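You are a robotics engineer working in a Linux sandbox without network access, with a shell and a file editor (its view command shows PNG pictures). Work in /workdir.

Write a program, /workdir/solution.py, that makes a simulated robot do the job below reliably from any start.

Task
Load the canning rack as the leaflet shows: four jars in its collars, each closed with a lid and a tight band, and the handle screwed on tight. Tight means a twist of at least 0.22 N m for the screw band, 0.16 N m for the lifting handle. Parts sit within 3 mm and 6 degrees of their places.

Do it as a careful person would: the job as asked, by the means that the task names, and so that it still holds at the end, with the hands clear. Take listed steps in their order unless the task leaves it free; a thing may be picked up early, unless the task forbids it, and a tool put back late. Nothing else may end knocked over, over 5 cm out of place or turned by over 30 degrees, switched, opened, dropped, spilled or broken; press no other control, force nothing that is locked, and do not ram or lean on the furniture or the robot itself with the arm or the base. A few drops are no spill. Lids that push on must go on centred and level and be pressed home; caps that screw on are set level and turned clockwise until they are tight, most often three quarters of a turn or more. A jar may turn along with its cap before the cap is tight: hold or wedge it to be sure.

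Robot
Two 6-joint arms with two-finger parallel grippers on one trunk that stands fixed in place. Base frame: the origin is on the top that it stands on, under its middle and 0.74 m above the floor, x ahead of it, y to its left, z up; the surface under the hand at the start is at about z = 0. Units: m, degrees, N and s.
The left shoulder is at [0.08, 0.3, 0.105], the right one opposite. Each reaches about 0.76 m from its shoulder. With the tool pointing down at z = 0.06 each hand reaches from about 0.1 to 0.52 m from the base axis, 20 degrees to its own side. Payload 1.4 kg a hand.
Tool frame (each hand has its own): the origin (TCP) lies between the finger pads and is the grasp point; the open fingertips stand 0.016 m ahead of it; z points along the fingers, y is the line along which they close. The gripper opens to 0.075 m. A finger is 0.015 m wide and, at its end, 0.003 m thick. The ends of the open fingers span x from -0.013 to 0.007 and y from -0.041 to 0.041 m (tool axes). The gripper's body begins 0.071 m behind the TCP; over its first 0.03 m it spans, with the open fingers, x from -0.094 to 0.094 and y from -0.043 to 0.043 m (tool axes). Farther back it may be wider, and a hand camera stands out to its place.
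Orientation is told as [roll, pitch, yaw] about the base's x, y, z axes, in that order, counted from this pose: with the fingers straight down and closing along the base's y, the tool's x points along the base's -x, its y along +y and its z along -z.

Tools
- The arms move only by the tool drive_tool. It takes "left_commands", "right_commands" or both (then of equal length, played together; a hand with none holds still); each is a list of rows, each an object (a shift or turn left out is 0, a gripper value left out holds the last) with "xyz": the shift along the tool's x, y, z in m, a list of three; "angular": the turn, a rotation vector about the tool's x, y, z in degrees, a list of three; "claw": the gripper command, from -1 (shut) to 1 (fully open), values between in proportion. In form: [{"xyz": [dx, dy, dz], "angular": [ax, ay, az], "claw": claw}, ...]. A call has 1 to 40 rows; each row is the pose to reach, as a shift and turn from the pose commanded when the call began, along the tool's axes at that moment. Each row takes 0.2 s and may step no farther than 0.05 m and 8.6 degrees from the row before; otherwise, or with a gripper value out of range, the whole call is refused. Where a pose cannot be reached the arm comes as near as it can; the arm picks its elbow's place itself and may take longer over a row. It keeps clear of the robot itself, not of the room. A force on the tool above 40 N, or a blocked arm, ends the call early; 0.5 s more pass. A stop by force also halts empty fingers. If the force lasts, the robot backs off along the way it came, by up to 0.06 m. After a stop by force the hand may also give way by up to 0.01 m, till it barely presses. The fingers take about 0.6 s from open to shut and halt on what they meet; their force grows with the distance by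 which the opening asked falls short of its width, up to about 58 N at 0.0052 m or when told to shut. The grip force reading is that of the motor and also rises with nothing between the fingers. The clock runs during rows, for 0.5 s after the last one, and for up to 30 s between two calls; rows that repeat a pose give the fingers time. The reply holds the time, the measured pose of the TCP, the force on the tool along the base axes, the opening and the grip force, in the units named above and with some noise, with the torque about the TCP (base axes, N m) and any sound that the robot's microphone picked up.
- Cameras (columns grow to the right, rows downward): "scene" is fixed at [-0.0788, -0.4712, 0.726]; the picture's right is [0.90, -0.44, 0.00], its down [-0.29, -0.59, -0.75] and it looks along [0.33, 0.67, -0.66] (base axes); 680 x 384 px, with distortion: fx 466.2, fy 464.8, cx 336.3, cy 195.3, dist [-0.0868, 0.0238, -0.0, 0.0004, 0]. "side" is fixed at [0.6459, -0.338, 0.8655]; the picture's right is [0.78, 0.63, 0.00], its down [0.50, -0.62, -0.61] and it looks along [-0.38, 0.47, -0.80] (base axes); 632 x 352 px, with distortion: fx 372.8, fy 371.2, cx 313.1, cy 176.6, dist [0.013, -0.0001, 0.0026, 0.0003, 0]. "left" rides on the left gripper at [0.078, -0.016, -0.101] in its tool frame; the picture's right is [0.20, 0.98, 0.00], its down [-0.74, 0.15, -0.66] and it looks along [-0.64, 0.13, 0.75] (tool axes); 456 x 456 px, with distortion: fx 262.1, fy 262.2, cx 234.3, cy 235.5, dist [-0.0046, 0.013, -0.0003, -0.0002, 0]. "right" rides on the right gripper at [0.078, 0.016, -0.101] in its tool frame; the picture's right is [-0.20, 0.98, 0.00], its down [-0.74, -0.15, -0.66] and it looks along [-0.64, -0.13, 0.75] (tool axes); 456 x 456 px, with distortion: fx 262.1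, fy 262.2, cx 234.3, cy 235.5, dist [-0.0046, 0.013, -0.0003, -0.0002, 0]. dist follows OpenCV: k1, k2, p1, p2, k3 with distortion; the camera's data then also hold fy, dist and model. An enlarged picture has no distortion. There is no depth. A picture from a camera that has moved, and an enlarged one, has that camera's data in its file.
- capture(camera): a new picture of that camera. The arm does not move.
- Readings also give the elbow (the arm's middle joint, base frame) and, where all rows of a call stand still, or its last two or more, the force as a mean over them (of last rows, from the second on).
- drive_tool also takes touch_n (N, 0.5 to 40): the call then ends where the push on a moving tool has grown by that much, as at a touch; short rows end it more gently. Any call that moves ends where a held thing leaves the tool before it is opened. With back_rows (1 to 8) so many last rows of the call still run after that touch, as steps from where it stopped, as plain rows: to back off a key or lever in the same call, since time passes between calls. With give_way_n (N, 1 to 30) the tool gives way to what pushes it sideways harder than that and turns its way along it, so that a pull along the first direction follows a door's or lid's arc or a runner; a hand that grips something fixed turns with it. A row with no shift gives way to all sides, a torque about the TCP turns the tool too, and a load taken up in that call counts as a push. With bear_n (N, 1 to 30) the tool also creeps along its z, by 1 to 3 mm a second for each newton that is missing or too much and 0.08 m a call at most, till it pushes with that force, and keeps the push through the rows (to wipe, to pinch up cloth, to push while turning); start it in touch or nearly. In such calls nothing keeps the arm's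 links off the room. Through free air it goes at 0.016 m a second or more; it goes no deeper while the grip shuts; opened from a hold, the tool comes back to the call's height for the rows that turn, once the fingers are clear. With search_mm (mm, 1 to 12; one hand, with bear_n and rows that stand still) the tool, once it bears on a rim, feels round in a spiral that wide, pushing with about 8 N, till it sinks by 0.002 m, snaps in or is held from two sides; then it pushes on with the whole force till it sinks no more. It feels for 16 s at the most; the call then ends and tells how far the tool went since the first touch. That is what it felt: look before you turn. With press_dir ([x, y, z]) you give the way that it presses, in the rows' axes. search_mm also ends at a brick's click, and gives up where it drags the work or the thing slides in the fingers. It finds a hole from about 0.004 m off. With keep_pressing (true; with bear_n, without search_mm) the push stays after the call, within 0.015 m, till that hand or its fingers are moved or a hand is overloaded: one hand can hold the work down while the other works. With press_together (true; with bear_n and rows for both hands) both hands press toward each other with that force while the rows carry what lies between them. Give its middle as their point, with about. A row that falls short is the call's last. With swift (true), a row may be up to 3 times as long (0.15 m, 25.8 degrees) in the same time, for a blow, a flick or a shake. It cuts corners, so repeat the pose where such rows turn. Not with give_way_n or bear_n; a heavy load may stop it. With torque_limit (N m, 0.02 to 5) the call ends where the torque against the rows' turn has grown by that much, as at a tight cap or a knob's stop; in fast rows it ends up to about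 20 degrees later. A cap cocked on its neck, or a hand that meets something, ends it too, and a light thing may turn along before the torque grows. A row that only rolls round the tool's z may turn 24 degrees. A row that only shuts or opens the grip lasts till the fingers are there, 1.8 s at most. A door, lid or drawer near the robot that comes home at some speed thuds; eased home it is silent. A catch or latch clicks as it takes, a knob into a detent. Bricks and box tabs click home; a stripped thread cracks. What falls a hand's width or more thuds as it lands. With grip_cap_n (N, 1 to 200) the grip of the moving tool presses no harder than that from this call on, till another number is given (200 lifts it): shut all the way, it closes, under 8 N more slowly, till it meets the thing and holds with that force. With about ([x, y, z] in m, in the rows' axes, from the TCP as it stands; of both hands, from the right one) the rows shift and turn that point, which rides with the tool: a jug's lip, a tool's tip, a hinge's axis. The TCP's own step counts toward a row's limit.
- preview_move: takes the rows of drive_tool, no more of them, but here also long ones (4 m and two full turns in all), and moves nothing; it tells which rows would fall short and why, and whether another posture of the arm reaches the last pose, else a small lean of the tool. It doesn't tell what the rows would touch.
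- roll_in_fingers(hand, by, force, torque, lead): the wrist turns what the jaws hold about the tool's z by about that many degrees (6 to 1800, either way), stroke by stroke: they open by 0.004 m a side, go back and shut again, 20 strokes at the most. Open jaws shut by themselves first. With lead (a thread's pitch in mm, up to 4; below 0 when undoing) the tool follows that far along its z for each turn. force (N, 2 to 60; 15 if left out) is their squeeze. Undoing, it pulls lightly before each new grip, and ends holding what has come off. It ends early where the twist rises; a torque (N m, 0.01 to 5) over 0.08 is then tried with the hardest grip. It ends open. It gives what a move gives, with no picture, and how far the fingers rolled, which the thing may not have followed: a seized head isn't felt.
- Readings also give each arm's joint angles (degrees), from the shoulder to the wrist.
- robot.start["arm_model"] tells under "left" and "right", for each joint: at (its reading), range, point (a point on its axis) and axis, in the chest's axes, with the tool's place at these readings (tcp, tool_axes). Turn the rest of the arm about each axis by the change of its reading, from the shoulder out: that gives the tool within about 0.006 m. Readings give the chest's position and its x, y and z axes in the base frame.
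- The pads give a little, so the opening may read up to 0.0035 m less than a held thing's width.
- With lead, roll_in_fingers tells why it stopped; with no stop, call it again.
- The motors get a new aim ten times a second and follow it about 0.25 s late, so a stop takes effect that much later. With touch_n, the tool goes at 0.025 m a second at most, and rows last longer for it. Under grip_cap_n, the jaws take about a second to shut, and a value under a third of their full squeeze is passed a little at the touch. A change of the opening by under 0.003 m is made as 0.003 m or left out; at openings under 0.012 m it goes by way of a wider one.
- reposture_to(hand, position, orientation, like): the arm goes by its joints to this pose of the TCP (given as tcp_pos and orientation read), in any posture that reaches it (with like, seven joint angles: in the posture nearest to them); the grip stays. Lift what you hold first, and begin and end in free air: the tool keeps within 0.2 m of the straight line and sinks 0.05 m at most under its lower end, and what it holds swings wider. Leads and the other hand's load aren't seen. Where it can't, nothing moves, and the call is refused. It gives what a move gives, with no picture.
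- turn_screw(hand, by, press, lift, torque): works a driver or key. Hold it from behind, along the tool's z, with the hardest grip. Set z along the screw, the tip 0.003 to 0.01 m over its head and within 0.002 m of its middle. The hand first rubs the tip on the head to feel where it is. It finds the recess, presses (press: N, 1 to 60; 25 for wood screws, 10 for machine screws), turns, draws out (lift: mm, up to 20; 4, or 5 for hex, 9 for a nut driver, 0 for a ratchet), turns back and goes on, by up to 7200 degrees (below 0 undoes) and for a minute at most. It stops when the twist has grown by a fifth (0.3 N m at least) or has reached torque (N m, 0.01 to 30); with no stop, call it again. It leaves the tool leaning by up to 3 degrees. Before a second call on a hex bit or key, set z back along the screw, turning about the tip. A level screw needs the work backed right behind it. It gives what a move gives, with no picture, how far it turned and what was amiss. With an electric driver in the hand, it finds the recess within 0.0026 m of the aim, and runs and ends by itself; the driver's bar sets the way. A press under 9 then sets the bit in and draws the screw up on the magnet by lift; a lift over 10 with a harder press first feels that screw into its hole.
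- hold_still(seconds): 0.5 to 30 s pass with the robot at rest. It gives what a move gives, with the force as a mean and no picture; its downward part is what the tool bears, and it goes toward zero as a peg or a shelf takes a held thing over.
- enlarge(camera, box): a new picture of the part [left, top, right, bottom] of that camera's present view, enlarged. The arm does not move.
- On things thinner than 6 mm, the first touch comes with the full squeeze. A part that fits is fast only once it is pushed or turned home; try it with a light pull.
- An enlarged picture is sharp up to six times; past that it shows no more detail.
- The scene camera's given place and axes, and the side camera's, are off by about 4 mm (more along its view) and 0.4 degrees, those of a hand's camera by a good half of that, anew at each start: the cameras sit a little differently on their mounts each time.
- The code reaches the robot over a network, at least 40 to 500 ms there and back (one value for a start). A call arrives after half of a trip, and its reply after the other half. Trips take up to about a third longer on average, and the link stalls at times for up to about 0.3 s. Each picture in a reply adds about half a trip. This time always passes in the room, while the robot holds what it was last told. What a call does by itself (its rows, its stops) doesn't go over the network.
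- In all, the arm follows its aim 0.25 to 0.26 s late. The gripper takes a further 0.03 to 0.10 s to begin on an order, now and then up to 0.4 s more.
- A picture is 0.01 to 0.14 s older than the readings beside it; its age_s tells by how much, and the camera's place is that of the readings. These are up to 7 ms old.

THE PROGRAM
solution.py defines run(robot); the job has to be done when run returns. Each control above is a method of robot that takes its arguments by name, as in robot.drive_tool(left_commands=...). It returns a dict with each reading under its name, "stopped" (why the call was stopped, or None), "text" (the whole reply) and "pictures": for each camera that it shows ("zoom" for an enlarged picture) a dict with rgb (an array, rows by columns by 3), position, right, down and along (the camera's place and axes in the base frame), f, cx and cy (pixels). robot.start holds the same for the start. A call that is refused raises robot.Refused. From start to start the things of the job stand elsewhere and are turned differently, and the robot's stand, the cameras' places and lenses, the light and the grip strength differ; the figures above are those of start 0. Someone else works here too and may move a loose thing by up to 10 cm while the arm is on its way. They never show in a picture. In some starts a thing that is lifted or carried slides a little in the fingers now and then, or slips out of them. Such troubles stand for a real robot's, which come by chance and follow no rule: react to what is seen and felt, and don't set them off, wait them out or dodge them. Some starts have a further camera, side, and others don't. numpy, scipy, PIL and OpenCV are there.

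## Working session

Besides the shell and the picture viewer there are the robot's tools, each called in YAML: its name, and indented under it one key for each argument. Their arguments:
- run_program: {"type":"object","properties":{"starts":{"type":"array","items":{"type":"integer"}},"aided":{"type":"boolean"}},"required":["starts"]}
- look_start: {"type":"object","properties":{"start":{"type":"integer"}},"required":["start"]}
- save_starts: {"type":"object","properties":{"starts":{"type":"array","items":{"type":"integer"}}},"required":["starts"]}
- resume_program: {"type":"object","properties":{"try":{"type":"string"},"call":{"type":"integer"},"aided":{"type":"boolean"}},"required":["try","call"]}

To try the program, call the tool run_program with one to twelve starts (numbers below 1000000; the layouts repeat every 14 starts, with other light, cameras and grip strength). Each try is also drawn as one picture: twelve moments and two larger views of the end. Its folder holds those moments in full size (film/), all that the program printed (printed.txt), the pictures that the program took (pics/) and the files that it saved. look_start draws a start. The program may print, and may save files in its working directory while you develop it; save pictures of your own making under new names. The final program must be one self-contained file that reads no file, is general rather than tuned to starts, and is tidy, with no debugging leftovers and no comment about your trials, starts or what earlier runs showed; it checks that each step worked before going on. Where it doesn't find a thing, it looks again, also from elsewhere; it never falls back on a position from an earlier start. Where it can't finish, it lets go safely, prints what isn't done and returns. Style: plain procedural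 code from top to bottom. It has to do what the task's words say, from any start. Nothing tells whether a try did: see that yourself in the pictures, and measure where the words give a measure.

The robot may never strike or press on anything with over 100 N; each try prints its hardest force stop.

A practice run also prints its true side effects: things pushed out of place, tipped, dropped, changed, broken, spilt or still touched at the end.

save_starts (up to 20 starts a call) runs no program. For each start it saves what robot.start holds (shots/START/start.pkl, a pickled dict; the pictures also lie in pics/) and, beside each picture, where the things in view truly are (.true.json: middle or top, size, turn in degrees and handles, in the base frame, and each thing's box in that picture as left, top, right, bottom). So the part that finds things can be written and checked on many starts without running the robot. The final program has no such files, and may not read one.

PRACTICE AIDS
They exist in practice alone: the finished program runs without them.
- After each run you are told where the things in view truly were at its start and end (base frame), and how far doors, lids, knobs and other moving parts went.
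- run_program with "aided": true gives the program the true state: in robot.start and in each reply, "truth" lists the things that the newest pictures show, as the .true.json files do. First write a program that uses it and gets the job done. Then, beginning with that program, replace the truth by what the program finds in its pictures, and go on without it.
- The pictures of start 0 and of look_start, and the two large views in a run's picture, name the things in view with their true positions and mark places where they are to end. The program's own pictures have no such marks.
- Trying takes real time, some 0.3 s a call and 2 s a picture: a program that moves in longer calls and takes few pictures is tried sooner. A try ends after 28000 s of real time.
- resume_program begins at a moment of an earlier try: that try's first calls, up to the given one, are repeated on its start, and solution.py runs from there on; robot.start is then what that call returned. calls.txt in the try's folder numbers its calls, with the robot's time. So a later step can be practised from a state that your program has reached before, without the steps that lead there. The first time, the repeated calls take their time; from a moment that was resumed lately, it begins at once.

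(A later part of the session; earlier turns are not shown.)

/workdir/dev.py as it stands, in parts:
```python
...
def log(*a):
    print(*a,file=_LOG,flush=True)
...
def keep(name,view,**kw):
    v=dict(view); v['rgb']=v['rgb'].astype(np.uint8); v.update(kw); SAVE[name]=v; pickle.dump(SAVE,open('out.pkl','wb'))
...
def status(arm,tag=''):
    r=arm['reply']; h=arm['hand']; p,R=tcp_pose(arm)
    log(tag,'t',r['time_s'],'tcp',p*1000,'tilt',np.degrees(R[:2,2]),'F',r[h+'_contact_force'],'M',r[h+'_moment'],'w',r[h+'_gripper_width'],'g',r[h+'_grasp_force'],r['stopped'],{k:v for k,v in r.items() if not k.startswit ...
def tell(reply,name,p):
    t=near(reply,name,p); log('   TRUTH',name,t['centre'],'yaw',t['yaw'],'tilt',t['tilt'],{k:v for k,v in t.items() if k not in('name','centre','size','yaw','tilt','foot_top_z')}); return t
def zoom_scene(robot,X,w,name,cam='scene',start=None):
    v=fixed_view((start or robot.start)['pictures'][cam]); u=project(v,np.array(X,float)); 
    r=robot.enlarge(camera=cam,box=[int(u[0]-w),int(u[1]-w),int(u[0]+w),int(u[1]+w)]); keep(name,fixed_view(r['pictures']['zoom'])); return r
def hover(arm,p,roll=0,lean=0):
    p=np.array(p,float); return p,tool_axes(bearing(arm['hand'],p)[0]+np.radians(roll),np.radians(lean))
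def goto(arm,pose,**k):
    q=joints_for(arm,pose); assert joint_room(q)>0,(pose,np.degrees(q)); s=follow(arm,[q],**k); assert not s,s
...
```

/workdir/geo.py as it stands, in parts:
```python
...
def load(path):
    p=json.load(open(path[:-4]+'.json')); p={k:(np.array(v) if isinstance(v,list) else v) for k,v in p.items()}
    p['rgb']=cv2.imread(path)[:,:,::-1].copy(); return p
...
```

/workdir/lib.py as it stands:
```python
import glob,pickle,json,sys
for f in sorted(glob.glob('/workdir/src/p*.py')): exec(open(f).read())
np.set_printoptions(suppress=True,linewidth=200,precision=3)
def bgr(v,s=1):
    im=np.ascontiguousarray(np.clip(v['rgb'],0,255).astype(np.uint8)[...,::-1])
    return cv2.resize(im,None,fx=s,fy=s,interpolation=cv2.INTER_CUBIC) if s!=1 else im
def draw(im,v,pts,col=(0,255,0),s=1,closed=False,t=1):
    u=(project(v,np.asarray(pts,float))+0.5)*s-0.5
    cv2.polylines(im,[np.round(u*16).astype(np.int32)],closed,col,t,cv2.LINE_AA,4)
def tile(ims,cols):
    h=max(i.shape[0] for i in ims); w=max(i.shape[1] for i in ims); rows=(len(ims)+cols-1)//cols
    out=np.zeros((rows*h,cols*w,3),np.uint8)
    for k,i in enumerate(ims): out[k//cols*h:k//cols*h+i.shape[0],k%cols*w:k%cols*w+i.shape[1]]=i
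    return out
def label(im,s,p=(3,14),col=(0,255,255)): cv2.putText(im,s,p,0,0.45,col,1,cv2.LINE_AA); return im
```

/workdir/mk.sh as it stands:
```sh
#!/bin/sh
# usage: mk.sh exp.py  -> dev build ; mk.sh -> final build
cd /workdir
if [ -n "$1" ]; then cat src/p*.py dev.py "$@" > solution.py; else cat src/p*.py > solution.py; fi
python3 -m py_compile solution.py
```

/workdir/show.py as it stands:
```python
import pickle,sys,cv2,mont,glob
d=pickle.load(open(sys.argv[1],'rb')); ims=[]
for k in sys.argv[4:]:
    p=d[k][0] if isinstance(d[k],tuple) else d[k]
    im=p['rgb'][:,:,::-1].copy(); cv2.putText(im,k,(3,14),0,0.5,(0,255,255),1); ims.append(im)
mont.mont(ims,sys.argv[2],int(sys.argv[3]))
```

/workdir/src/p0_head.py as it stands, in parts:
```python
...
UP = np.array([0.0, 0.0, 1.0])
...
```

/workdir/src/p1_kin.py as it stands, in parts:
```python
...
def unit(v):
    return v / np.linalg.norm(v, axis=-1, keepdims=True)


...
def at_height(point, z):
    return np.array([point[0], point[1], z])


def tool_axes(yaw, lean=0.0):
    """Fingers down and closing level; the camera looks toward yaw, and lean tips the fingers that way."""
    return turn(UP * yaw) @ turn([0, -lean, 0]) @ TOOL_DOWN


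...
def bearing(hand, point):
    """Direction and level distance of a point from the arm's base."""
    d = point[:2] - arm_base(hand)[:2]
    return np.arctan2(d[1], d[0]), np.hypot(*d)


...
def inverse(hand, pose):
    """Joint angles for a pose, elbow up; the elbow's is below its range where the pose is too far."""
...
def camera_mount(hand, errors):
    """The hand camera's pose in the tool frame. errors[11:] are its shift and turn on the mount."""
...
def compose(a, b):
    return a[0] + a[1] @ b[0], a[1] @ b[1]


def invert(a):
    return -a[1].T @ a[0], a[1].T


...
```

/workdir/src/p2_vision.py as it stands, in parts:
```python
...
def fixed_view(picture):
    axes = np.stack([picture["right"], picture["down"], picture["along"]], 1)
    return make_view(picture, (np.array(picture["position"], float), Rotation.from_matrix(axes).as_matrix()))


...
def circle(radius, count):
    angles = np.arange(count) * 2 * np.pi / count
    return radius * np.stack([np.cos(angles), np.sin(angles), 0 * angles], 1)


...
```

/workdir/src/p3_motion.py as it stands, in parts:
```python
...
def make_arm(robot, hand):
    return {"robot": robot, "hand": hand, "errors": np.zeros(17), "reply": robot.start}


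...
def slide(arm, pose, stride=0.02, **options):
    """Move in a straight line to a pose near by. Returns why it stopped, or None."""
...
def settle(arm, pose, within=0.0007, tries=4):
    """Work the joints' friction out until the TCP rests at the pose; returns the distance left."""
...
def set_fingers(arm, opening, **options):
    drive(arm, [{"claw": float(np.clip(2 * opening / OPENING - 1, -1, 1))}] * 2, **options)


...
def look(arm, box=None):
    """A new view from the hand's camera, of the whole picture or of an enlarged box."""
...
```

View /workdir/start0/pics/000_scene.png

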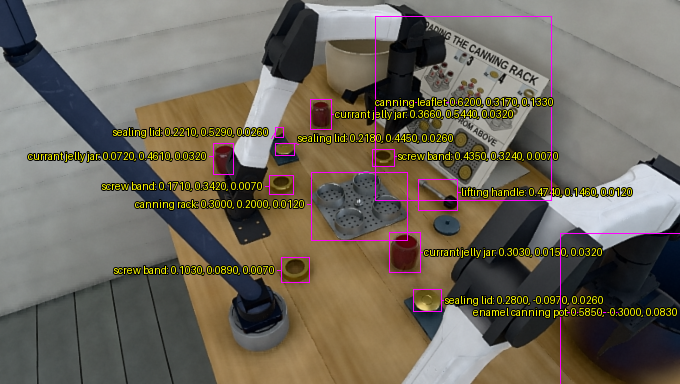

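```bash
cd /workdir; cat t14.py; cat t15.py; ls runs runs/020_start8; cat runs/020_start8/log.txt; python3 -c "
import pickle
L=pickle.load(open('layouts.pkl','rb'))
for t in L[8]: print(t)
"
```

```text
from lib import *
def things(n):
    out=[]
    for m in range(n%14,34,14):
        for f in glob.glob(f'shots/{m}/pics/*.true.json'):
            d=json.load(open(f)); d=d['things'] if isinstance(d,dict) else d
            for t in d:
                if not any(o['name']==t['name'] and np.linalg.norm(np.array(o['centre'])-t['centre'])<0.015 for o in out): out.append(t)
    return out
if __name__=='__main__':
  allt={}
  for n in range(14):
    T=things(n); allt[n]=T
    rk=[t for t in T if t['name']=='canning rack']
    if not rk: print(n,'no rack'); continue
    rk=rk[0]; rack=(at_height(rk['centre'],0),turn(UP*np.radians(rk['yaw'])))
    s=f"{n:2d} rack {rk['centre'][:2]} {rk['yaw']:5.0f} "
    for h in HANDS: s+=h[0]+str(sorted(int(1000*bearing(h,c)[1]) for c in collar_places(rack)))+' '
    for t in T:
        if t['name']=='lifting handle': s+=f" handle {t['centre']} y{t['yaw']:.0f} t{t['tilt']} rL{bearing('left',np.array(t['centre']))[1]:.2f} rR{bearing('right',np.array(t['centre']))[1]:.2f}"
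        if t['name']=='handle stand': s+=f" stand {t['centre'][:2]}"
    print(s,[sum(t['name']==k for t in T) for k in ('currant jelly jar','sealing lid','screw band')])
  pickle.dump(allt,open('layouts.pkl','wb'))
from lib import *
A=pickle.load(open('layouts.pkl','rb'))
for n,T in A.items():
    print(n,[(t['name'][:10],t['centre'],t['size'],t['yaw'],t['tilt']) for t in T if t['name'] not in('currant jelly jar','sealing lid','screw band','lifting handle','canning rack','lid stand','handle stand')])
ims=[]
for n,T in A.items():
    im=np.full((260,600,3),255,np.uint8); P=lambda p:(int(300-p[1]*350),int(245-p[0]*350))
    for h in HANDS: cv2.circle(im,P(arm_base(h)),12,(0,0,0),-1); cv2.circle(im,P(arm_base(h)),int(.45*350),(200,200,200),1)
    for t in T:
        col={'currant jelly jar':(0,0,200),'sealing lid':(0,200,200),'screw band':(0,120,255),'lifting handle':(0,0,0)}.get(t['name'],(180,100,0))
        c=np.array(t['centre']); R=turn(UP*np.radians(t['yaw']))
        if t['name']=='lifting handle': cv2.circle(im,P(c),5,col,-1)
        elif t['name'] in('canning rack','lid stand') or 'leaf' in t['name']:
            cv2.polylines(im,[np.array([P(c+R@(np.array(t['size'])*[a,b,0]/2)) for a,b in((1,1),(1,-1),(-1,-1),(-1,1))])],True,col)
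        else: cv2.circle(im,P(c),int(t['size'][0]*175),col,1)
    ims.append(label(im,str(n),col=(0,0,0)))
cv2.imwrite('tmp/a.png',tile(ims,3))
runs:
002_start3
003_start0
004_start13
004_start27
005_start0
007_start3
008_start3
009_start3
010_start3
011_start3
012_start3
013_start3
014_start3
015_start3
016_start3
017_start3
018_start3
019_start3
020_start8

runs/020_start8:
cal.pkl
calls.txt
film
film.png
log.txt
out.pkl
pics
printed.txt
solution.py
errors [-0.77  0.63 -0.39 -3.1   0.73  0.06  0.32 -1.02] [-10.14   2.59  -1.26  -1.73  -0.6   -0.49] [-0.15 -0.21  0.01] [234.15  77.91   0.  ] 0.6036405793835169
errors [-0.5   0.44  0.79 -1.43 -0.61  5.5  -0.25 -1.04] [-1.82 -2.69 -0.72 -1.82 -0.11  0.12] [-0.14 -0.08  0.05] [234.17  77.93   0.  ] 0.5207934291810538
   TRUTH lifting handle [0.37, -0.17, 0.012] yaw 60.0 tilt 86 {}
   TRUTH lifting handle [0.37, -0.17, 0.012] yaw 60.0 tilt 86 {}
   TRUTH lifting handle [0.37, -0.17, 0.012] yaw 60.0 tilt 86 {}
{'name': 'canning rack', 'centre': [0.234, 0.078, 0.012], 'size': [0.17, 0.17, 0.024], 'yaw': -111.0, 'tilt': 0, 'foot_top_z': [0.0, 0.024], 'box': [271, 144, 339, 202]}
{'name': 'currant jelly jar', 'centre': [0.414, 0.221, 0.032], 'size': [0.056, 0.056, 0.064], 'yaw': -172.0, 'tilt': 0, 'foot_top_z': [0.0, 0.064], 'box': [366, 150, 385, 174]}
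{'name': 'sealing lid', 'centre': [0.287, 0.495, 0.026], 'size': [0.047, 0.047, 0.004], 'yaw': -108.0, 'tilt': 0, 'foot_top_z': [0.024, 0.028], 'box': [374, 95, 387, 101]}
{'name': 'currant jelly jar', 'centre': [0.164, 0.241, 0.032], 'size': [0.056, 0.056, 0.064], 'yaw': 177.0, 'tilt': 0, 'foot_top_z': [0.0, 0.064], 'box': [307, 114, 323, 136]}
{'name': 'sealing lid', 'centre': [0.261, 0.415, 0.026], 'size': [0.047, 0.047, 0.004], 'yaw': -108.0, 'tilt': 0, 'foot_top_z': [0.024, 0.028], 'box': [357, 102, 370, 112]}
{'name': 'currant jelly jar', 'centre': [0.154, -0.176, 0.032], 'size': [0.056, 0.056, 0.064], 'yaw': 20.0, 'tilt': 0, 'foot_top_z': [0.0, 0.064], 'box': [223, 202, 244, 227]}
{'name': 'sealing lid', 'centre': [0.257, -0.099, 0.026], 'size': [0.047, 0.047, 0.004], 'yaw': -89.0, 'tilt': 0, 'foot_top_z': [0.024, 0.028], 'box': [269, 206, 285, 221]}
{'name': 'currant jelly jar', 'centre': [0.466, 0.064, 0.032], 'size': [0.056, 0.056, 0.064], 'yaw': -70.0, 'tilt': 0, 'foot_top_z': [0.0, 0.064], 'box': [356, 195, 376, 219]}
{'name': 'sealing lid', 'centre': [0.259, -0.183, 0.026], 'size': [0.047, 0.047, 0.004], 'yaw': -89.0, 'tilt': 0, 'foot_top_z': [0.024, 0.028], 'box': [252, 228, 268, 243]}
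{'name': 'lifting handle', 'centre': [0.37, -0.17, 0.012], 'size': [0.03, 0.03, 0.11], 'yaw': 60.0, 'tilt': 86, 'foot_top_z': [-0.011, 0.036], 'box': [287, 236, 304, 275]}
{'name': 'screw band', 'centre': [0.271, 0.281, 0.007], 'size': [0.054, 0.054, 0.014], 'yaw': -109.0, 'tilt': 0, 'foot_top_z': [0.0, 0.014], 'box': [339, 128, 354, 143]}
{'name': 'screw band', 'centre': [0.358, 0.329, 0.007], 'size': [0.054, 0.054, 0.014], 'yaw': -5.0, 'tilt': 0, 'foot_top_z': [0.0, 0.014], 'box': [367, 130, 383, 144]}
{'name': 'screw band', 'centre': [0.498, -0.209, 0.007], 'size': [0.054, 0.054, 0.014], 'yaw': 125.0, 'tilt': 0, 'foot_top_z': [0.0, 0.014], 'box': [316, 283, 336, 305]}
{'name': 'screw band', 'centre': [0.35, -0.235, 0.007], 'size': [0.054, 0.054, 0.014], 'yaw': 131.0, 'tilt': 0, 'foot_top_z': [0.0, 0.014]}
{'name': 'enamel canning pot', 'centre': [0.585, -0.4, 0.083], 'size': [0.248, 0.242, 0.165], 'yaw': -90.0, 'tilt': 0, 'foot_top_z': [0.0, 0.165], 'box': [258, 320, 367, 355]}
{'name': 'lid stand', 'centre': [0.274, 0.455, 0.012], 'size': [0.144, 0.056, 0.024], 'yaw': -108.0, 'tilt': 0, 'foot_top_z': [0.0, 0.024], 'box': [352, 96, 391, 120]}
```

```bash
cd /workdir; cat > t17.py <<'EOF'
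from lib import *
D=pickle.load(open('runs/020_start8/out.pkl','rb'))
# profile: s along the axis from the knob's end, radius
prof=[(0,0.0095),(0.007,0.015),(0.021,0.015),(0.028,0.0095),(0.028,0.0052),(0.096,0.0052),(0.096,0.0095),(0.11,0.0095)]
def outline(v,c,a,prof):
    e1=unit(np.cross(a,UP)); e2=np.cross(a,e1); out=[]
    for s,r in prof:
        ang=np.linspace(0,2*np.pi,40)
        out.append(c+(s-0.055)*a+r*(np.cos(ang)[:,None]*e1+np.sin(ang)[:,None]*e2))
    return out
ims=[]
yaw=np.radians(142); a=np.array([np.cos(yaw)*np.cos(.06),np.sin(yaw)*np.cos(.06),-np.sin(.06)])
for k in ('h0','h1','h2'):
    v=D[k]; im=bgr(v,1.5); ims.append(im.copy())
    for ring in outline(v,np.array([0.37,-0.17,0.012]),a,prof): draw(im,v,ring,s=1.5)
    ims.append(im)
cv2.imwrite('tmp/a.png',tile(ims[0::2]+ims[1::2],3))
EOF
python3 t17.py
```

```text
(no output)
```

View /workdir/tmp/a.png

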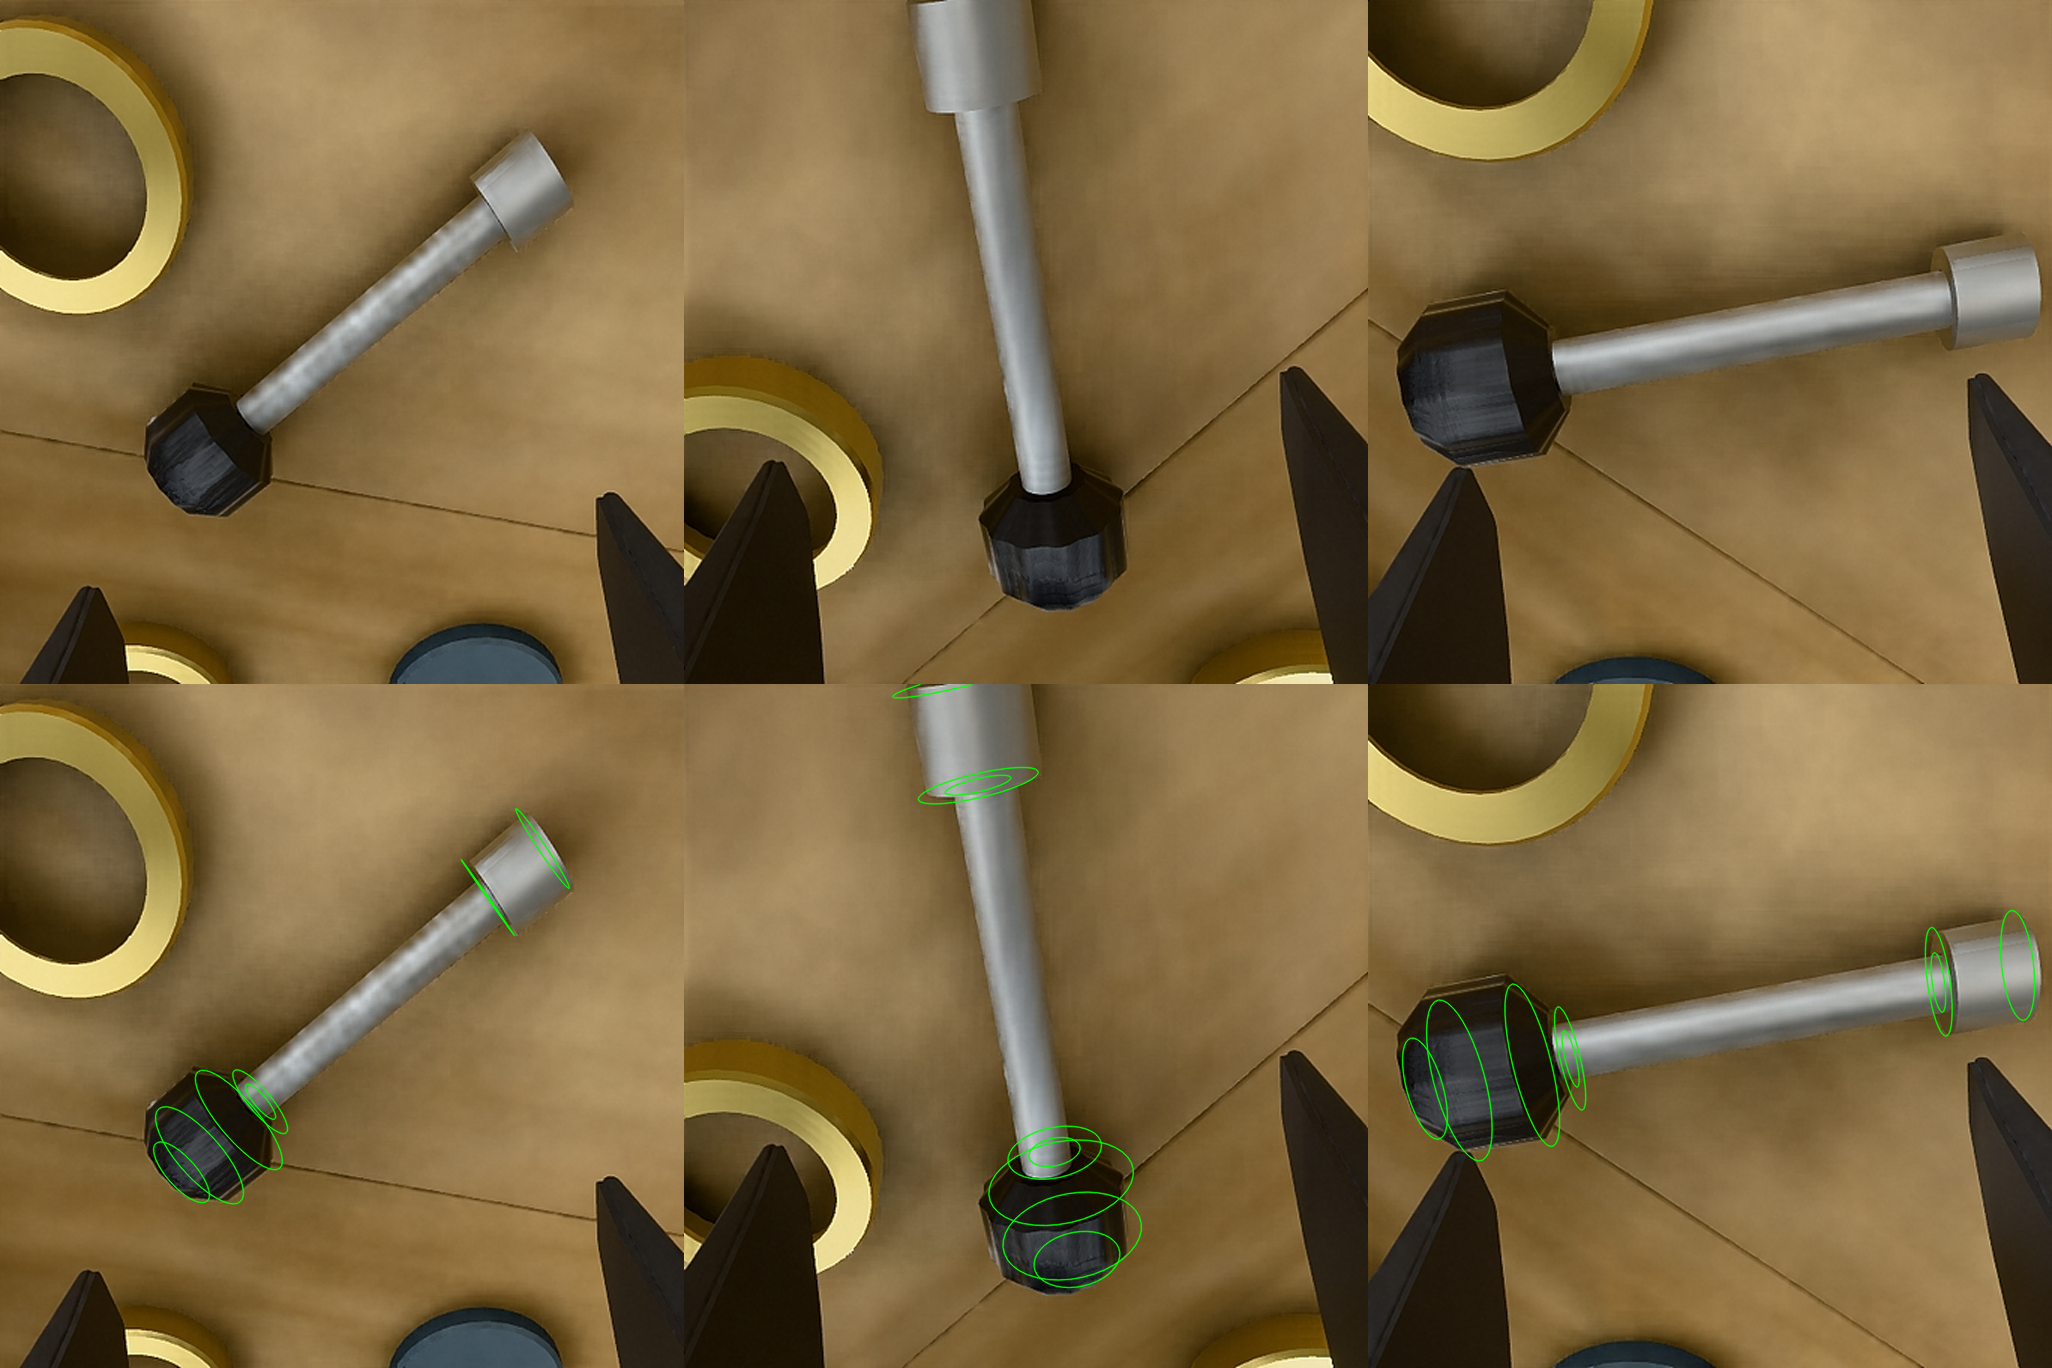

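```bash
cd /workdir; cat > exp.py <<'EOF'
def run(robot):
    L=make_arm(robot,'left'); R=make_arm(robot,'right')
    L['errors'],R['errors'],rack=pickle.load(open('/workdir/runs/020_start8/cal.pkl','rb'))
    c=np.array([0.3695,-0.170,0.012]); yaw=np.radians(140); a=np.array([np.cos(yaw),np.sin(yaw),0])
    g=c+0.01*a; A=tool_axes(yaw-np.pi)
    goto(R,(at_height(g,0.07),A),claw=0.0); settle(R,(at_height(g,0.05),A),0.002); slide(R,(at_height(g,0.0175),A)); settle(R,(at_height(g,0.0175),A)); status(R,'down')
    set_fingers(R,0,grip_cap_n=30); status(R,'grip')
    slide(R,(at_height(g,0.12),A)); status(R,'lift'); tell(robot.capture(camera='right'),'lifting handle',g); keep('g0',look(R))
    M=np.array([0.36,0.0,0.2]); zg=unit(np.array([1,1,0.])); a=unit(np.array([1,-1,0.]))
    G=(M,np.stack([a,np.cross(zg,a),zg],1))
    goto(R,G); settle(R,G); status(R,'meet'); keep('g1',look(R))
    L['reply']=R['reply']
    K=M-a*0.052+zg*0.005; xr=-zg; Ar=np.stack([xr,np.cross(a,xr),a],1)
    goto(L,(K-0.07*a,Ar),claw=0.4); settle(L,(K-0.06*a,Ar)); status(L,'ready'); r=robot.capture(camera='left'); tell(r,'lifting handle',M); log('expected',(M-0.01*a+0.005*zg)); keep('r0',look(L)); keep('r0z',look(L,[130,90,330,290]))
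    zoom_scene(robot,M,90,'s0')
    slide(L,(K,Ar)); settle(L,(K,Ar)); status(L,'at knob'); keep('r1',look(L)); zoom_scene(robot,M,90,'s1')
    set_fingers(L,0,grip_cap_n=30); status(L,'closed'); R['reply']=L['reply']; status(R,'giver'); keep('r2',look(L))
    set_fingers(R,0.04); slide(R,(M-0.07*zg,G[1])); L['reply']=R['reply']; status(L,'alone'); keep('r3',look(L)); keep('r3z',look(L,[130,90,330,290])); tell(robot.capture(camera='left'),'lifting handle',M)
    goto(R,hover(R,[0.3,-0.36,0.15],0,10)); L['reply']=R['reply']
    b=bearing('left',rack[0])[0]; A=tool_axes(b,np.radians(15)); P=(at_height(rack[0],0.09)-0.097*A[:,2],A)
    goto(L,P); status(L,'over'); keep('r4',look(L))
    A=tool_axes(b+np.radians(90)); P=(at_height(rack[0],0.135),A); slide(L,(at_height(rack[0],0.14),tool_axes(b))); goto(L,P); settle(L,P); status(L,'above'); keep('r5',look(L)); keep('r5z',look(L,[170,110,290,230]))
    tell(robot.capture(camera='left'),'lifting handle',rack[0]); zoom_scene(robot,rack[0],50,'s2')
EOF
./mk.sh exp.py; python3 - <<'EOF'
import sys; sys.path.insert(0,'/workdir')
from lib import *
M=np.array([0.36,0.0,0.2]); zg=unit(np.array([1,1,0.])); a=unit(np.array([1,-1,0.]))
for s in (1,-1):
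  print(np.degrees(inverse('right',(M,np.stack([s*a,np.cross(zg,s*a),zg],1)))),np.degrees(inverse('right',(M-0.07*zg,np.stack([s*a,np.cross(zg,s*a),zg],1)))))
K=M-a*0.052+zg*0.005; xr=-zg; Ar=np.stack([xr,np.cross(a,xr),a],1)
print(np.degrees(inverse('left',(K,Ar))),np.degrees(inverse('left',(K-0.07*a,Ar))))
EOF
```

```text
[ 54.676  -4.403 149.992 -55.59    9.676 -90.   ] [ 58.168 -23.704 163.035 -49.331  13.168 -90.   ]
[ 35.324  -4.403 149.992 -55.59   -9.676  90.   ] [ 31.832 -23.704 163.035 -49.331 -13.168  90.   ]
[-31.624 -17.652 159.782 -52.129  13.376 -90.   ] [-25.195 -43.899 169.841 -35.942  19.805 -90.   ]
```

```bash
cd /workdir; sed -i 's/M=np.array(\[0.36,0.0,0.2\])/M=np.array([0.41,-0.02,0.2])/' exp.py; ./mk.sh exp.py; tail -3 runs/020_start8/calls.txt
```

```text
46 61.8 s capture
47 62.1 s capture
48 62.4 s enlarge
```

resume_program:
  try: "020_start8"
  call: 48
  aided: true

```text
start 8: the program crashed; ended at 89 s after 17 calls; force stops 0; side effects: cn handle is still touched; picture: runs/021_start8/film.png
truly, at the start (base frame, m): canning rack middle [0.234, 0.078, 0.012], turned -111.0 degrees; currant jelly jar middle [0.414, 0.221, 0.032], turned -172.0 degrees; sealing lid middle [0.287, 0.495, 0.026], turned -108.0 degrees; currant jelly jar middle [0.164, 0.241, 0.032], turned 177.0 degrees; sealing lid middle [0.261, 0.415, 0.026], turned -108.0 degrees; currant jelly jar middle [0.154, -0.176, 0.032], turned 20.0 degrees; sealing lid middle [0.257, -0.099, 0.026], turned -89.0 degrees; currant jelly jar middle [0.466, 0.064, 0.032], turned -70.0 degrees; sealing lid middle [0.259, -0.183, 0.026], turned -89.0 degrees; lifting handle middle [0.37, -0.17, 0.012], turned 60.0 degrees; screw band middle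 [0.271, 0.281, 0.007], turned -109.0 degrees; screw band middle [0.358, 0.329, 0.007], turned -5.0 degrees; screw band middle [0.498, -0.209, 0.007], turned 125.0 degrees; screw band middle [0.35, -0.235, 0.007], turned 131.0 degrees; enamel canning pot middle [0.585, -0.4, 0.083], turned -90.0 degrees; lid stand middle [0.274, 0.455, 0.012], turned -108.0 degrees
truly, at the end (base frame, m): canning rack middle [0.234, 0.078, 0.012], turned -111.0 degrees; currant jelly jar middle [0.414, 0.221, 0.032], turned -172.0 degrees; sealing lid middle [0.287, 0.495, 0.026], turned -108.0 degrees; currant jelly jar middle [0.164, 0.241, 0.032], turned 177.0 degrees; sealing lid middle [0.261, 0.415, 0.026], turned -108.0 degrees; currant jelly jar middle [0.154, -0.176, 0.032], turned 20.0 degrees; sealing lid middle [0.257, -0.099, 0.026], turned -89.0 degrees; currant jelly jar middle [0.466, 0.064, 0.032], turned -70.0 degrees; sealing lid middle [0.259, -0.183, 0.026], turned -89.0 degrees; lifting handle middle [0.406, -0.008, 0.202], turned -130.0 degrees; screw band middle [0.271, 0.281, 0.007], turned -109.0 degrees; screw band middle [0.358, 0.329, 0.007], turned -5.0 degrees; screw band middle [0.498, -0.209, 0.007], turned 125.0 degrees; screw band middle [0.35, -0.235, 0.007], turned 131.0 degrees; handle stand middle [0.478, -0.106, 0.011], turned -103.0 degrees; canning leaflet middle [0.633, 0.061, 0.133], turned -92.0 degrees
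Traceback (most recent call last):
  File "solution.py", line 538, in run
    zoom_scene(robot,M,90,'s0')
    ~~~~~~~~~~^^^^^^^^^^^^^^^^^
  File "solution.py", line 470, in zoom_scene
    v=fixed_view((start or robot.start)['pictures'][cam]); u=project(v,np.array(X,float));
                 ~~~~~~~~~~~~~~~~~~~~~~~~~~~~~~~~~~^^^^^
KeyError: 'scene'
```

```bash
cd /workdir; cat runs/021_start8/log.txt; python3 - <<'EOF'
import re
s=open('dev.py').read()
s=s.replace("v=fixed_view((start or robot.start)['pictures'][cam]);","v=fixed_view(robot.capture(camera=cam)['pictures'][cam]);")
open('dev.py','w').write(s)
EOF
./mk.sh exp.py; python3 show.py runs/021_start8/out.pkl tmp/a.png 4 g0 g1 r0 r0z
```

```text
down t 69.5 tcp [ 361.84 -163.69   17.05] tilt [-0.19  0.39] F [-0.8, -0.1, -0.3] M [-0.01, -0.02, -0.02] w 0.038 g 0.1 None {}
grip t 71.8 tcp [ 362.25 -163.69   17.05] tilt [-0.19  0.39] F [-1.3, -0.4, 0.4] M [0.02, 0.02, 0.01] w 0.009 g 29.4 None {}
lift t 73.9 tcp [ 361.59 -163.59  117.9 ] tilt [0.08 0.07] F [-0.6, -0.3, -1.2] M [0.04, -0.04, -0.03] w 0.009 g 29.6 None {}
   TRUTH lifting handle [0.371, -0.171, 0.113] yaw 60.0 tilt 86 {}
meet t 81.5 tcp [409.43 -20.03 199.91] tilt [40.33 40.7 ] F [-1.1, -0.3, -0.6] M [0.01, 0.03, -0.01] w 0.009 g 29.7 None {}
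ready t 87.7 tcp [334.83  62.93 199.88] tilt [ 40.6  -40.43] F [0.4, -0.3, -1.6] M [0.03, -0.04, -0.04] w 0.0529 g 0.0 None {}
   TRUTH lifting handle [0.406, -0.008, 0.202] yaw -130.0 tilt 90 {}
expected [ 0.41 -0.01  0.2 ]
```

View /workdir/tmp/a.png

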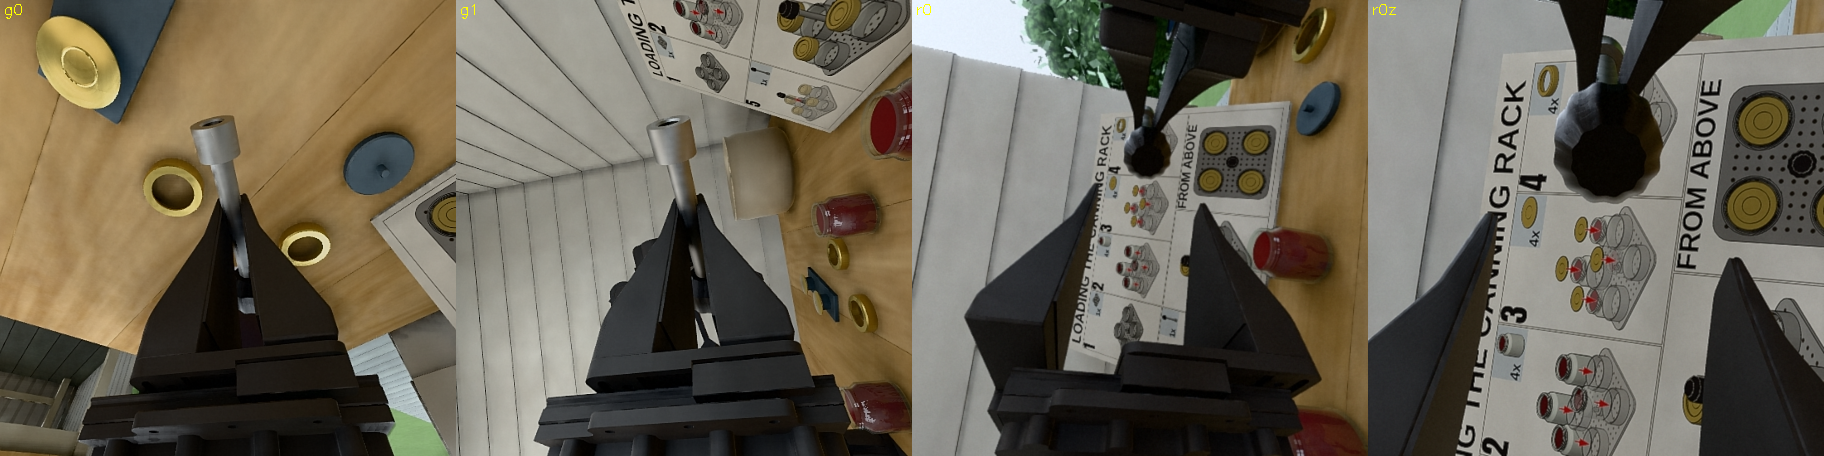

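```bash
cd /workdir; tail -4 runs/021_start8/calls.txt; cat > exp.py <<'EOF'
def run(robot):
    L=make_arm(robot,'left'); R=make_arm(robot,'right')
    L['errors'],R['errors'],rack=pickle.load(open('/workdir/runs/020_start8/cal.pkl','rb'))
    M=np.array([0.41,-0.02,0.2]); zg=unit(np.array([1,1,0.])); a=unit(np.array([1,-1,0.]))
    G=(M,np.stack([a,np.cross(zg,a),zg],1))
    a=unit(a+0.07*zg); zr=np.cross(UP,a)
    K=M+zg*0.005-a*0.052; xr=-zr; Ar=np.stack([xr,np.cross(a,xr),a],1)
    settle(L,(K-0.03*a,Ar)); keep('r0',look(L,[130,90,330,290]))
    slide(L,(K,Ar)); settle(L,(K,Ar)); status(L,'at knob'); keep('r1',look(L)); zoom_scene(robot,M,90,'s1')
    set_fingers(L,0,grip_cap_n=30); status(L,'closed'); R['reply']=L['reply']; status(R,'giver'); keep('r2',look(L))
    set_fingers(R,0.04); slide(R,(M-0.07*zg,G[1])); L['reply']=R['reply']; status(L,'alone'); keep('r3',look(L)); keep('r3z',look(L,[170,90,310,230])); tell(robot.capture(camera='left'),'lifting handle',M); log('expected',(K+0.042*a)*1000)
    goto(R,hover(R,[0.3,-0.36,0.15],0,10)); L['reply']=R['reply']
    b=bearing('left',rack[0])[0]; A=tool_axes(b,np.radians(15)); P=(at_height(rack[0],0.09)-0.097*A[:,2],A)
    goto(L,P); status(L,'over'); keep('r4',look(L))
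    A=tool_axes(b+np.radians(90)); P=(at_height(rack[0],0.135),A); slide(L,(at_height(rack[0],0.14),tool_axes(b))); goto(L,P); settle(L,P); status(L,'above'); keep('r5',look(L)); keep('r5z',look(L,[170,90,310,230]))
    tell(robot.capture(camera='left'),'lifting handle',rack[0]); zoom_scene(robot,rack[0],50,'s2')
EOF
./mk.sh exp.py
```

```text
62 87.7 s drive_tool
63 87.9 s capture
64 88.2 s capture
65 88.5 s enlarge
```

resume_program:
  try: "021_start8"
  call: 65
  aided: true

```text
start 8: the program ran to its end; ended at 122 s after 30 calls; force stops 0; side effects: cn handle is still touched; picture: runs/022_start8/film.png
truly, at the start (base frame, m): canning rack middle [0.234, 0.078, 0.012], turned -111.0 degrees; currant jelly jar middle [0.414, 0.221, 0.032], turned -172.0 degrees; sealing lid middle [0.287, 0.495, 0.026], turned -108.0 degrees; currant jelly jar middle [0.164, 0.241, 0.032], turned 177.0 degrees; sealing lid middle [0.261, 0.415, 0.026], turned -108.0 degrees; currant jelly jar middle [0.154, -0.176, 0.032], turned 20.0 degrees; sealing lid middle [0.257, -0.099, 0.026], turned -89.0 degrees; currant jelly jar middle [0.466, 0.064, 0.032], turned -70.0 degrees; sealing lid middle [0.259, -0.183, 0.026], turned -89.0 degrees; lifting handle middle [0.37, -0.17, 0.012], turned 60.0 degrees; screw band middle [0.271, 0.281, 0.007], turned -109.0 degrees; screw band middle [0.358, 0.329, 0.007], turned -5.0 degrees; screw band middle [0.498, -0.209, 0.007], turned 125.0 degrees; screw band middle [0.35, -0.235, 0.007], turned 131.0 degrees; enamel canning pot middle [0.585, -0.4, 0.083], turned -90.0 degrees; lid stand middle [0.274, 0.455, 0.012], turned -108.0 degrees
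truly, at the end (base frame, m): canning rack middle [0.234, 0.078, 0.012], turned -111.0 degrees; currant jelly jar middle [0.414, 0.221, 0.032], turned -172.0 degrees; sealing lid middle [0.287, 0.495, 0.026], turned -108.0 degrees; currant jelly jar middle [0.164, 0.241, 0.032], turned 177.0 degrees; sealing lid middle [0.261, 0.415, 0.026], turned -108.0 degrees; currant jelly jar middle [0.154, -0.176, 0.032], turned 20.0 degrees; sealing lid middle [0.257, -0.099, 0.026], turned -89.0 degrees; currant jelly jar middle [0.466, 0.064, 0.032], turned -70.0 degrees; sealing lid middle [0.259, -0.183, 0.026], turned -89.0 degrees; lifting handle middle [0.23, 0.076, 0.093], turned -164.0 degrees; screw band middle [0.271, 0.281, 0.007], turned -109.0 degrees; screw band middle [0.358, 0.329, 0.007], turned -5.0 degrees; screw band middle [0.498, -0.209, 0.007], turned 125.0 degrees; screw band middle [0.35, -0.235, 0.007], turned 131.0 degrees; lid stand middle [0.258, -0.141, 0.012], turned -89.0 degrees; enamel canning pot middle [0.585, -0.4, 0.083], turned -90.0 degrees
```

```bash
cd /workdir; cat runs/022_start8/log.txt; tail -1 runs/022_start8/calls.txt; python3 show.py runs/022_start8/out.pkl tmp/a.png 4 r0 r1 r2 r3z r4 r5 r5z s1 s2
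```

```text
at knob t 99.2 tcp [373.8   17.86 199.96] tilt [ 43.33 -37.48] F [0.8, -0.3, -1.4] M [-0.01, -0.02, -0.03] w 0.0529 g 0.0 None {}
closed t 102.0 tcp [373.62  17.68 200.86] tilt [ 43.4  -37.41] F [-0.4, 1.1, 0.6] M [0.01, 0.08, -0.05] w 0.029 g 26.2 None {}
giver t 102.0 tcp [409.44 -20.05 199.01] tilt [40.35 40.67] F [-1.3, -0.4, -0.5] M [-0.01, -0.02, 0.02] w 0.009 g 29.8 None {}
alone t 105.3 tcp [373.52  17.58 200.66] tilt [ 43.4  -37.41] F [-0.1, 1.1, 0.9] M [-0.03, -0.03, -0.03] w 0.029 g 26.4 None {}
   TRUTH lifting handle [0.406, -0.008, 0.2] yaw -130.0 tilt 90 {}
expected [405.99  -9.9  200.  ]
over t 115.2 tcp [219.61  98.   184.6 ] tilt [  8.93 -11.57] F [0.3, 0.5, 0.0] M [-0.03, 0.0, -0.02] w 0.029 g 26.5 None {}
above t 120.3 tcp [233.66  77.64 135.02] tilt [0.11 0.06] F [2.0, -1.7, 1.0] M [-0.02, 0.01, -0.02] w 0.029 g 25.9 None {}
   TRUTH lifting handle [0.23, 0.076, 0.093] yaw -164.0 tilt 0 {}
95 121.7 s enlarge
```

View /workdir/tmp/a.png

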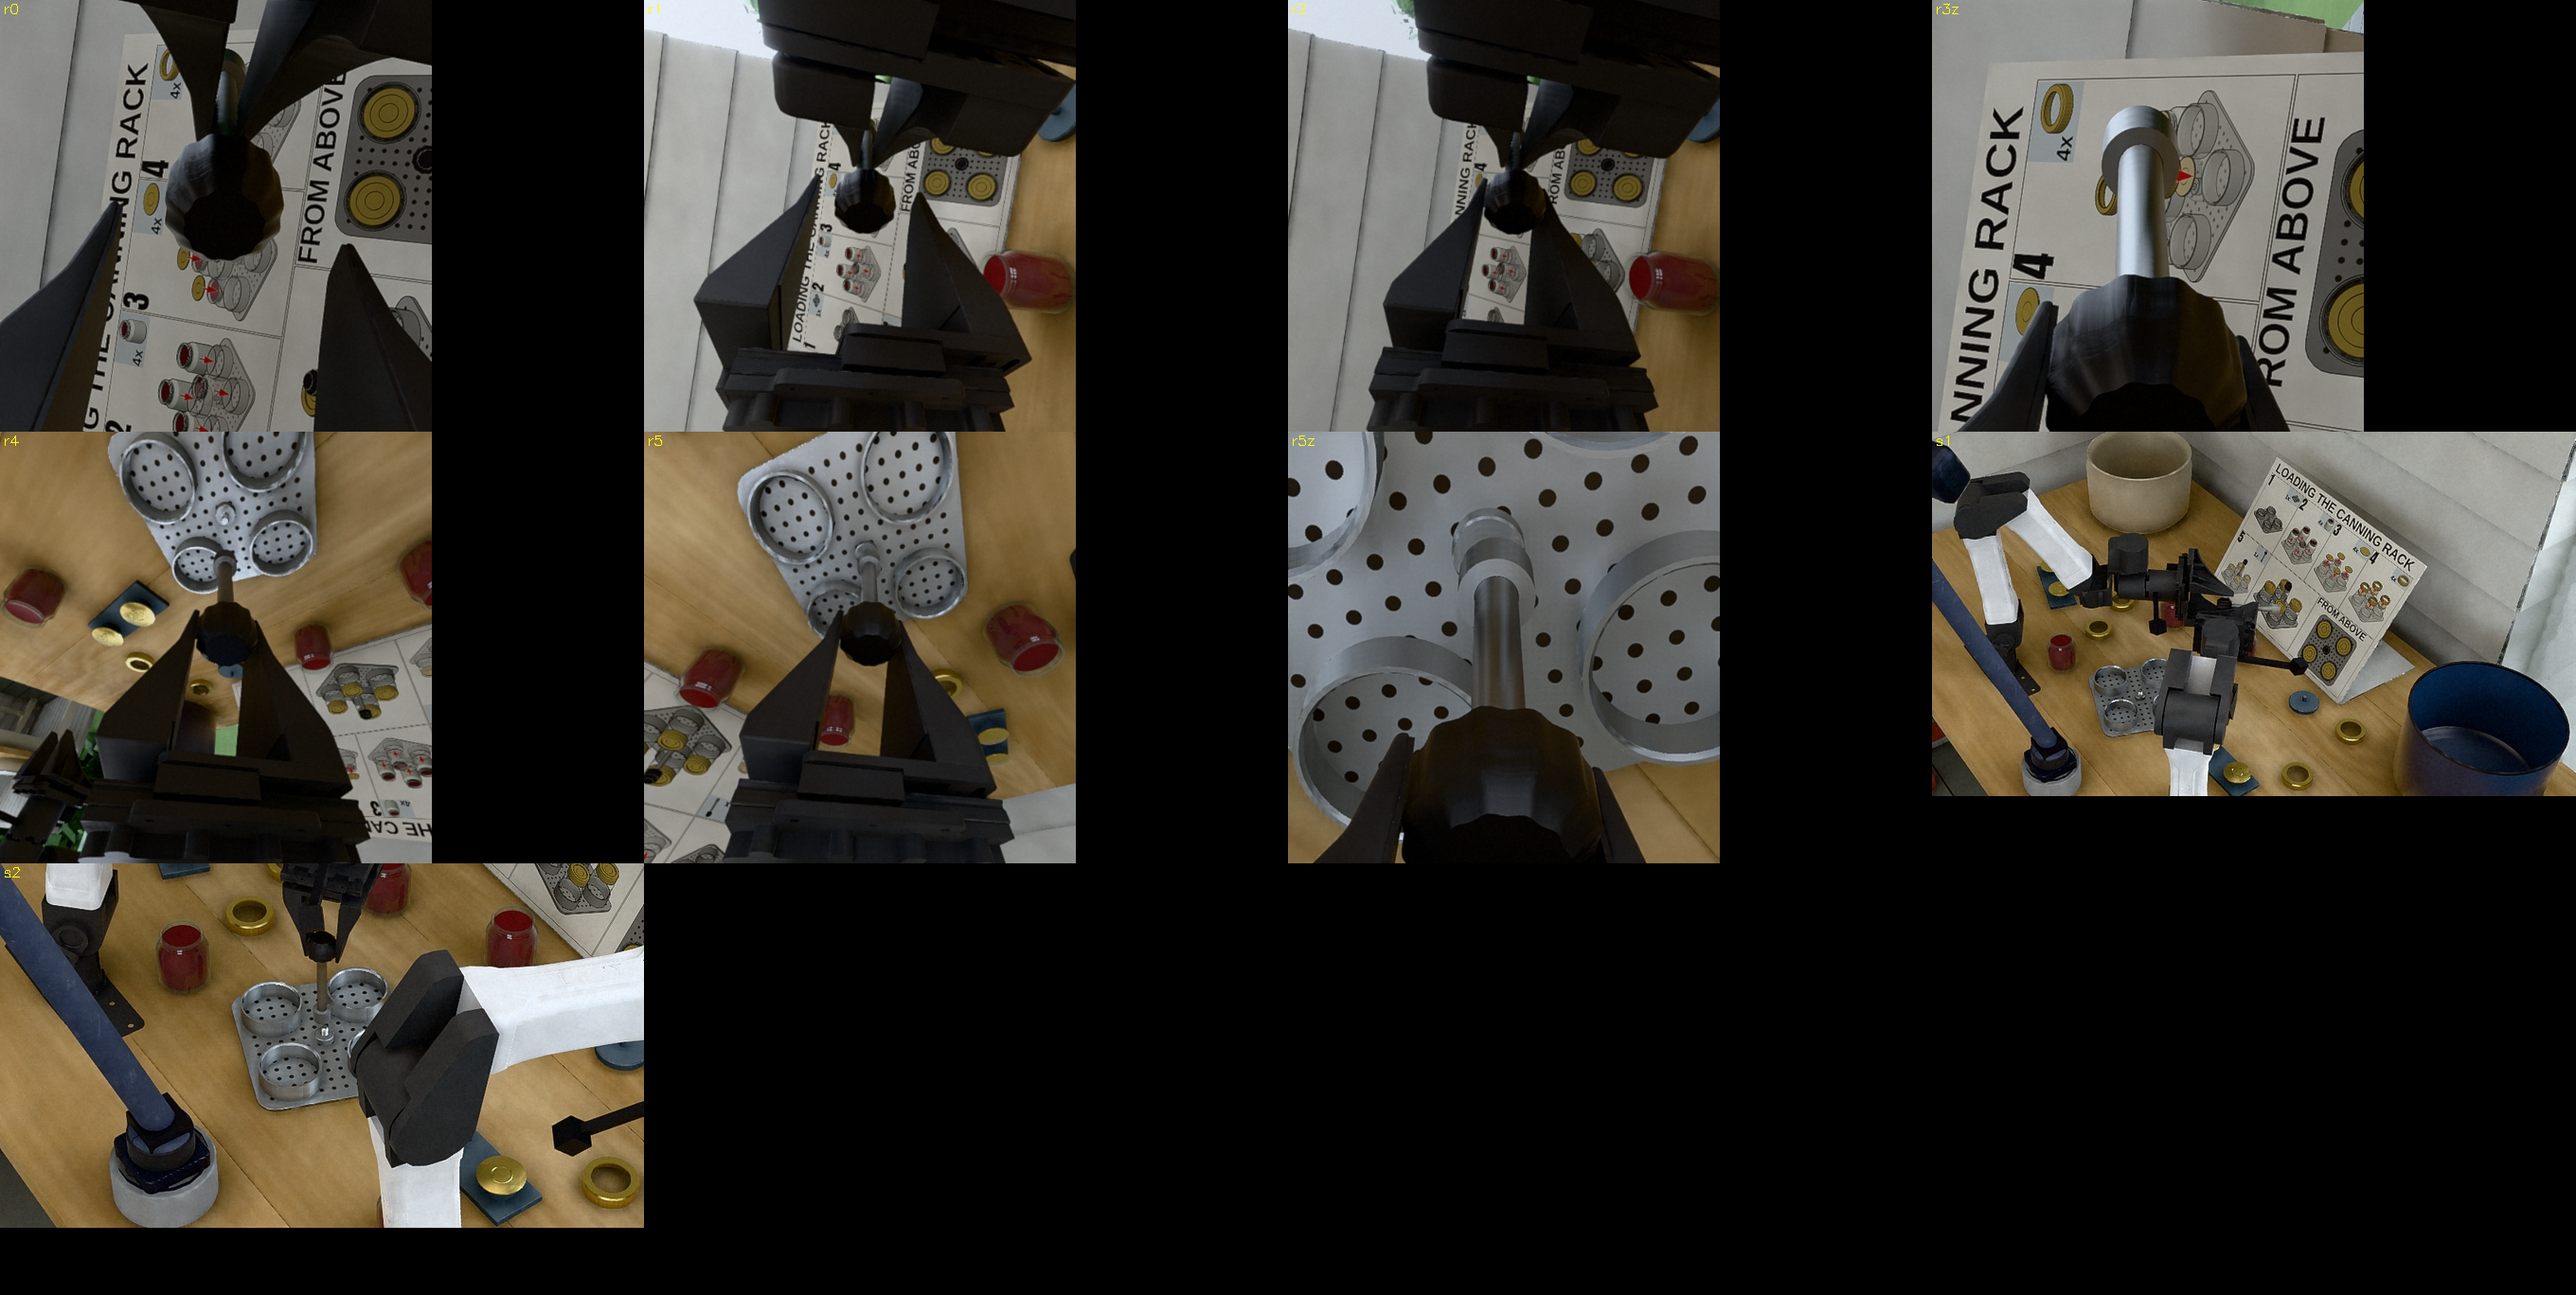

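```bash
cd /workdir; cat > t18.py <<'EOF'
from lib import *
D=pickle.load(open('runs/022_start8/out.pkl','rb'))
eL,eR,rack=pickle.load(open('runs/020_start8/cal.pkl','rb'))
prof=[(0,0.008),(0.0065,0.015),(0.0195,0.015),(0.026,0.008),(0.096,0.005),(0.096,0.009),(0.11,0.009)]
def outline(v,c,a,prof):
    e1=unit(np.cross(a,[0.3,0.5,0.1])); e2=np.cross(a,e1); out=[]
    for s,r in prof:
        ang=np.linspace(0,2*np.pi,40)
        out.append(c+(s-0.013)*a+r*(np.cos(ang)[:,None]*e1+np.sin(ang)[:,None]*e2))
    return out
ims=[]
for k in ('r3z','r5z'):
  for dx in (0,0.004):
    v=D[k]; im=bgr(v,1.5); tcp=compose(v['pose'],invert(camera_mount('left',eL)))
    for ring in outline(v,tcp[0]+dx*tcp[1][:,0],tcp[1][:,2],prof): draw(im,v,ring,s=1.5)
    if k=='r5z':
        for z,r in((0.012,0.01),(0.004,0.01)): draw(im,v,at_height(rack[0],z)+circle(r,30),(0,0,255),1.5,True)
    ims.append(im)
cv2.imwrite('tmp/a.png',tile(ims,2))
EOF
python3 t18.py
```

```text
(no output)
```

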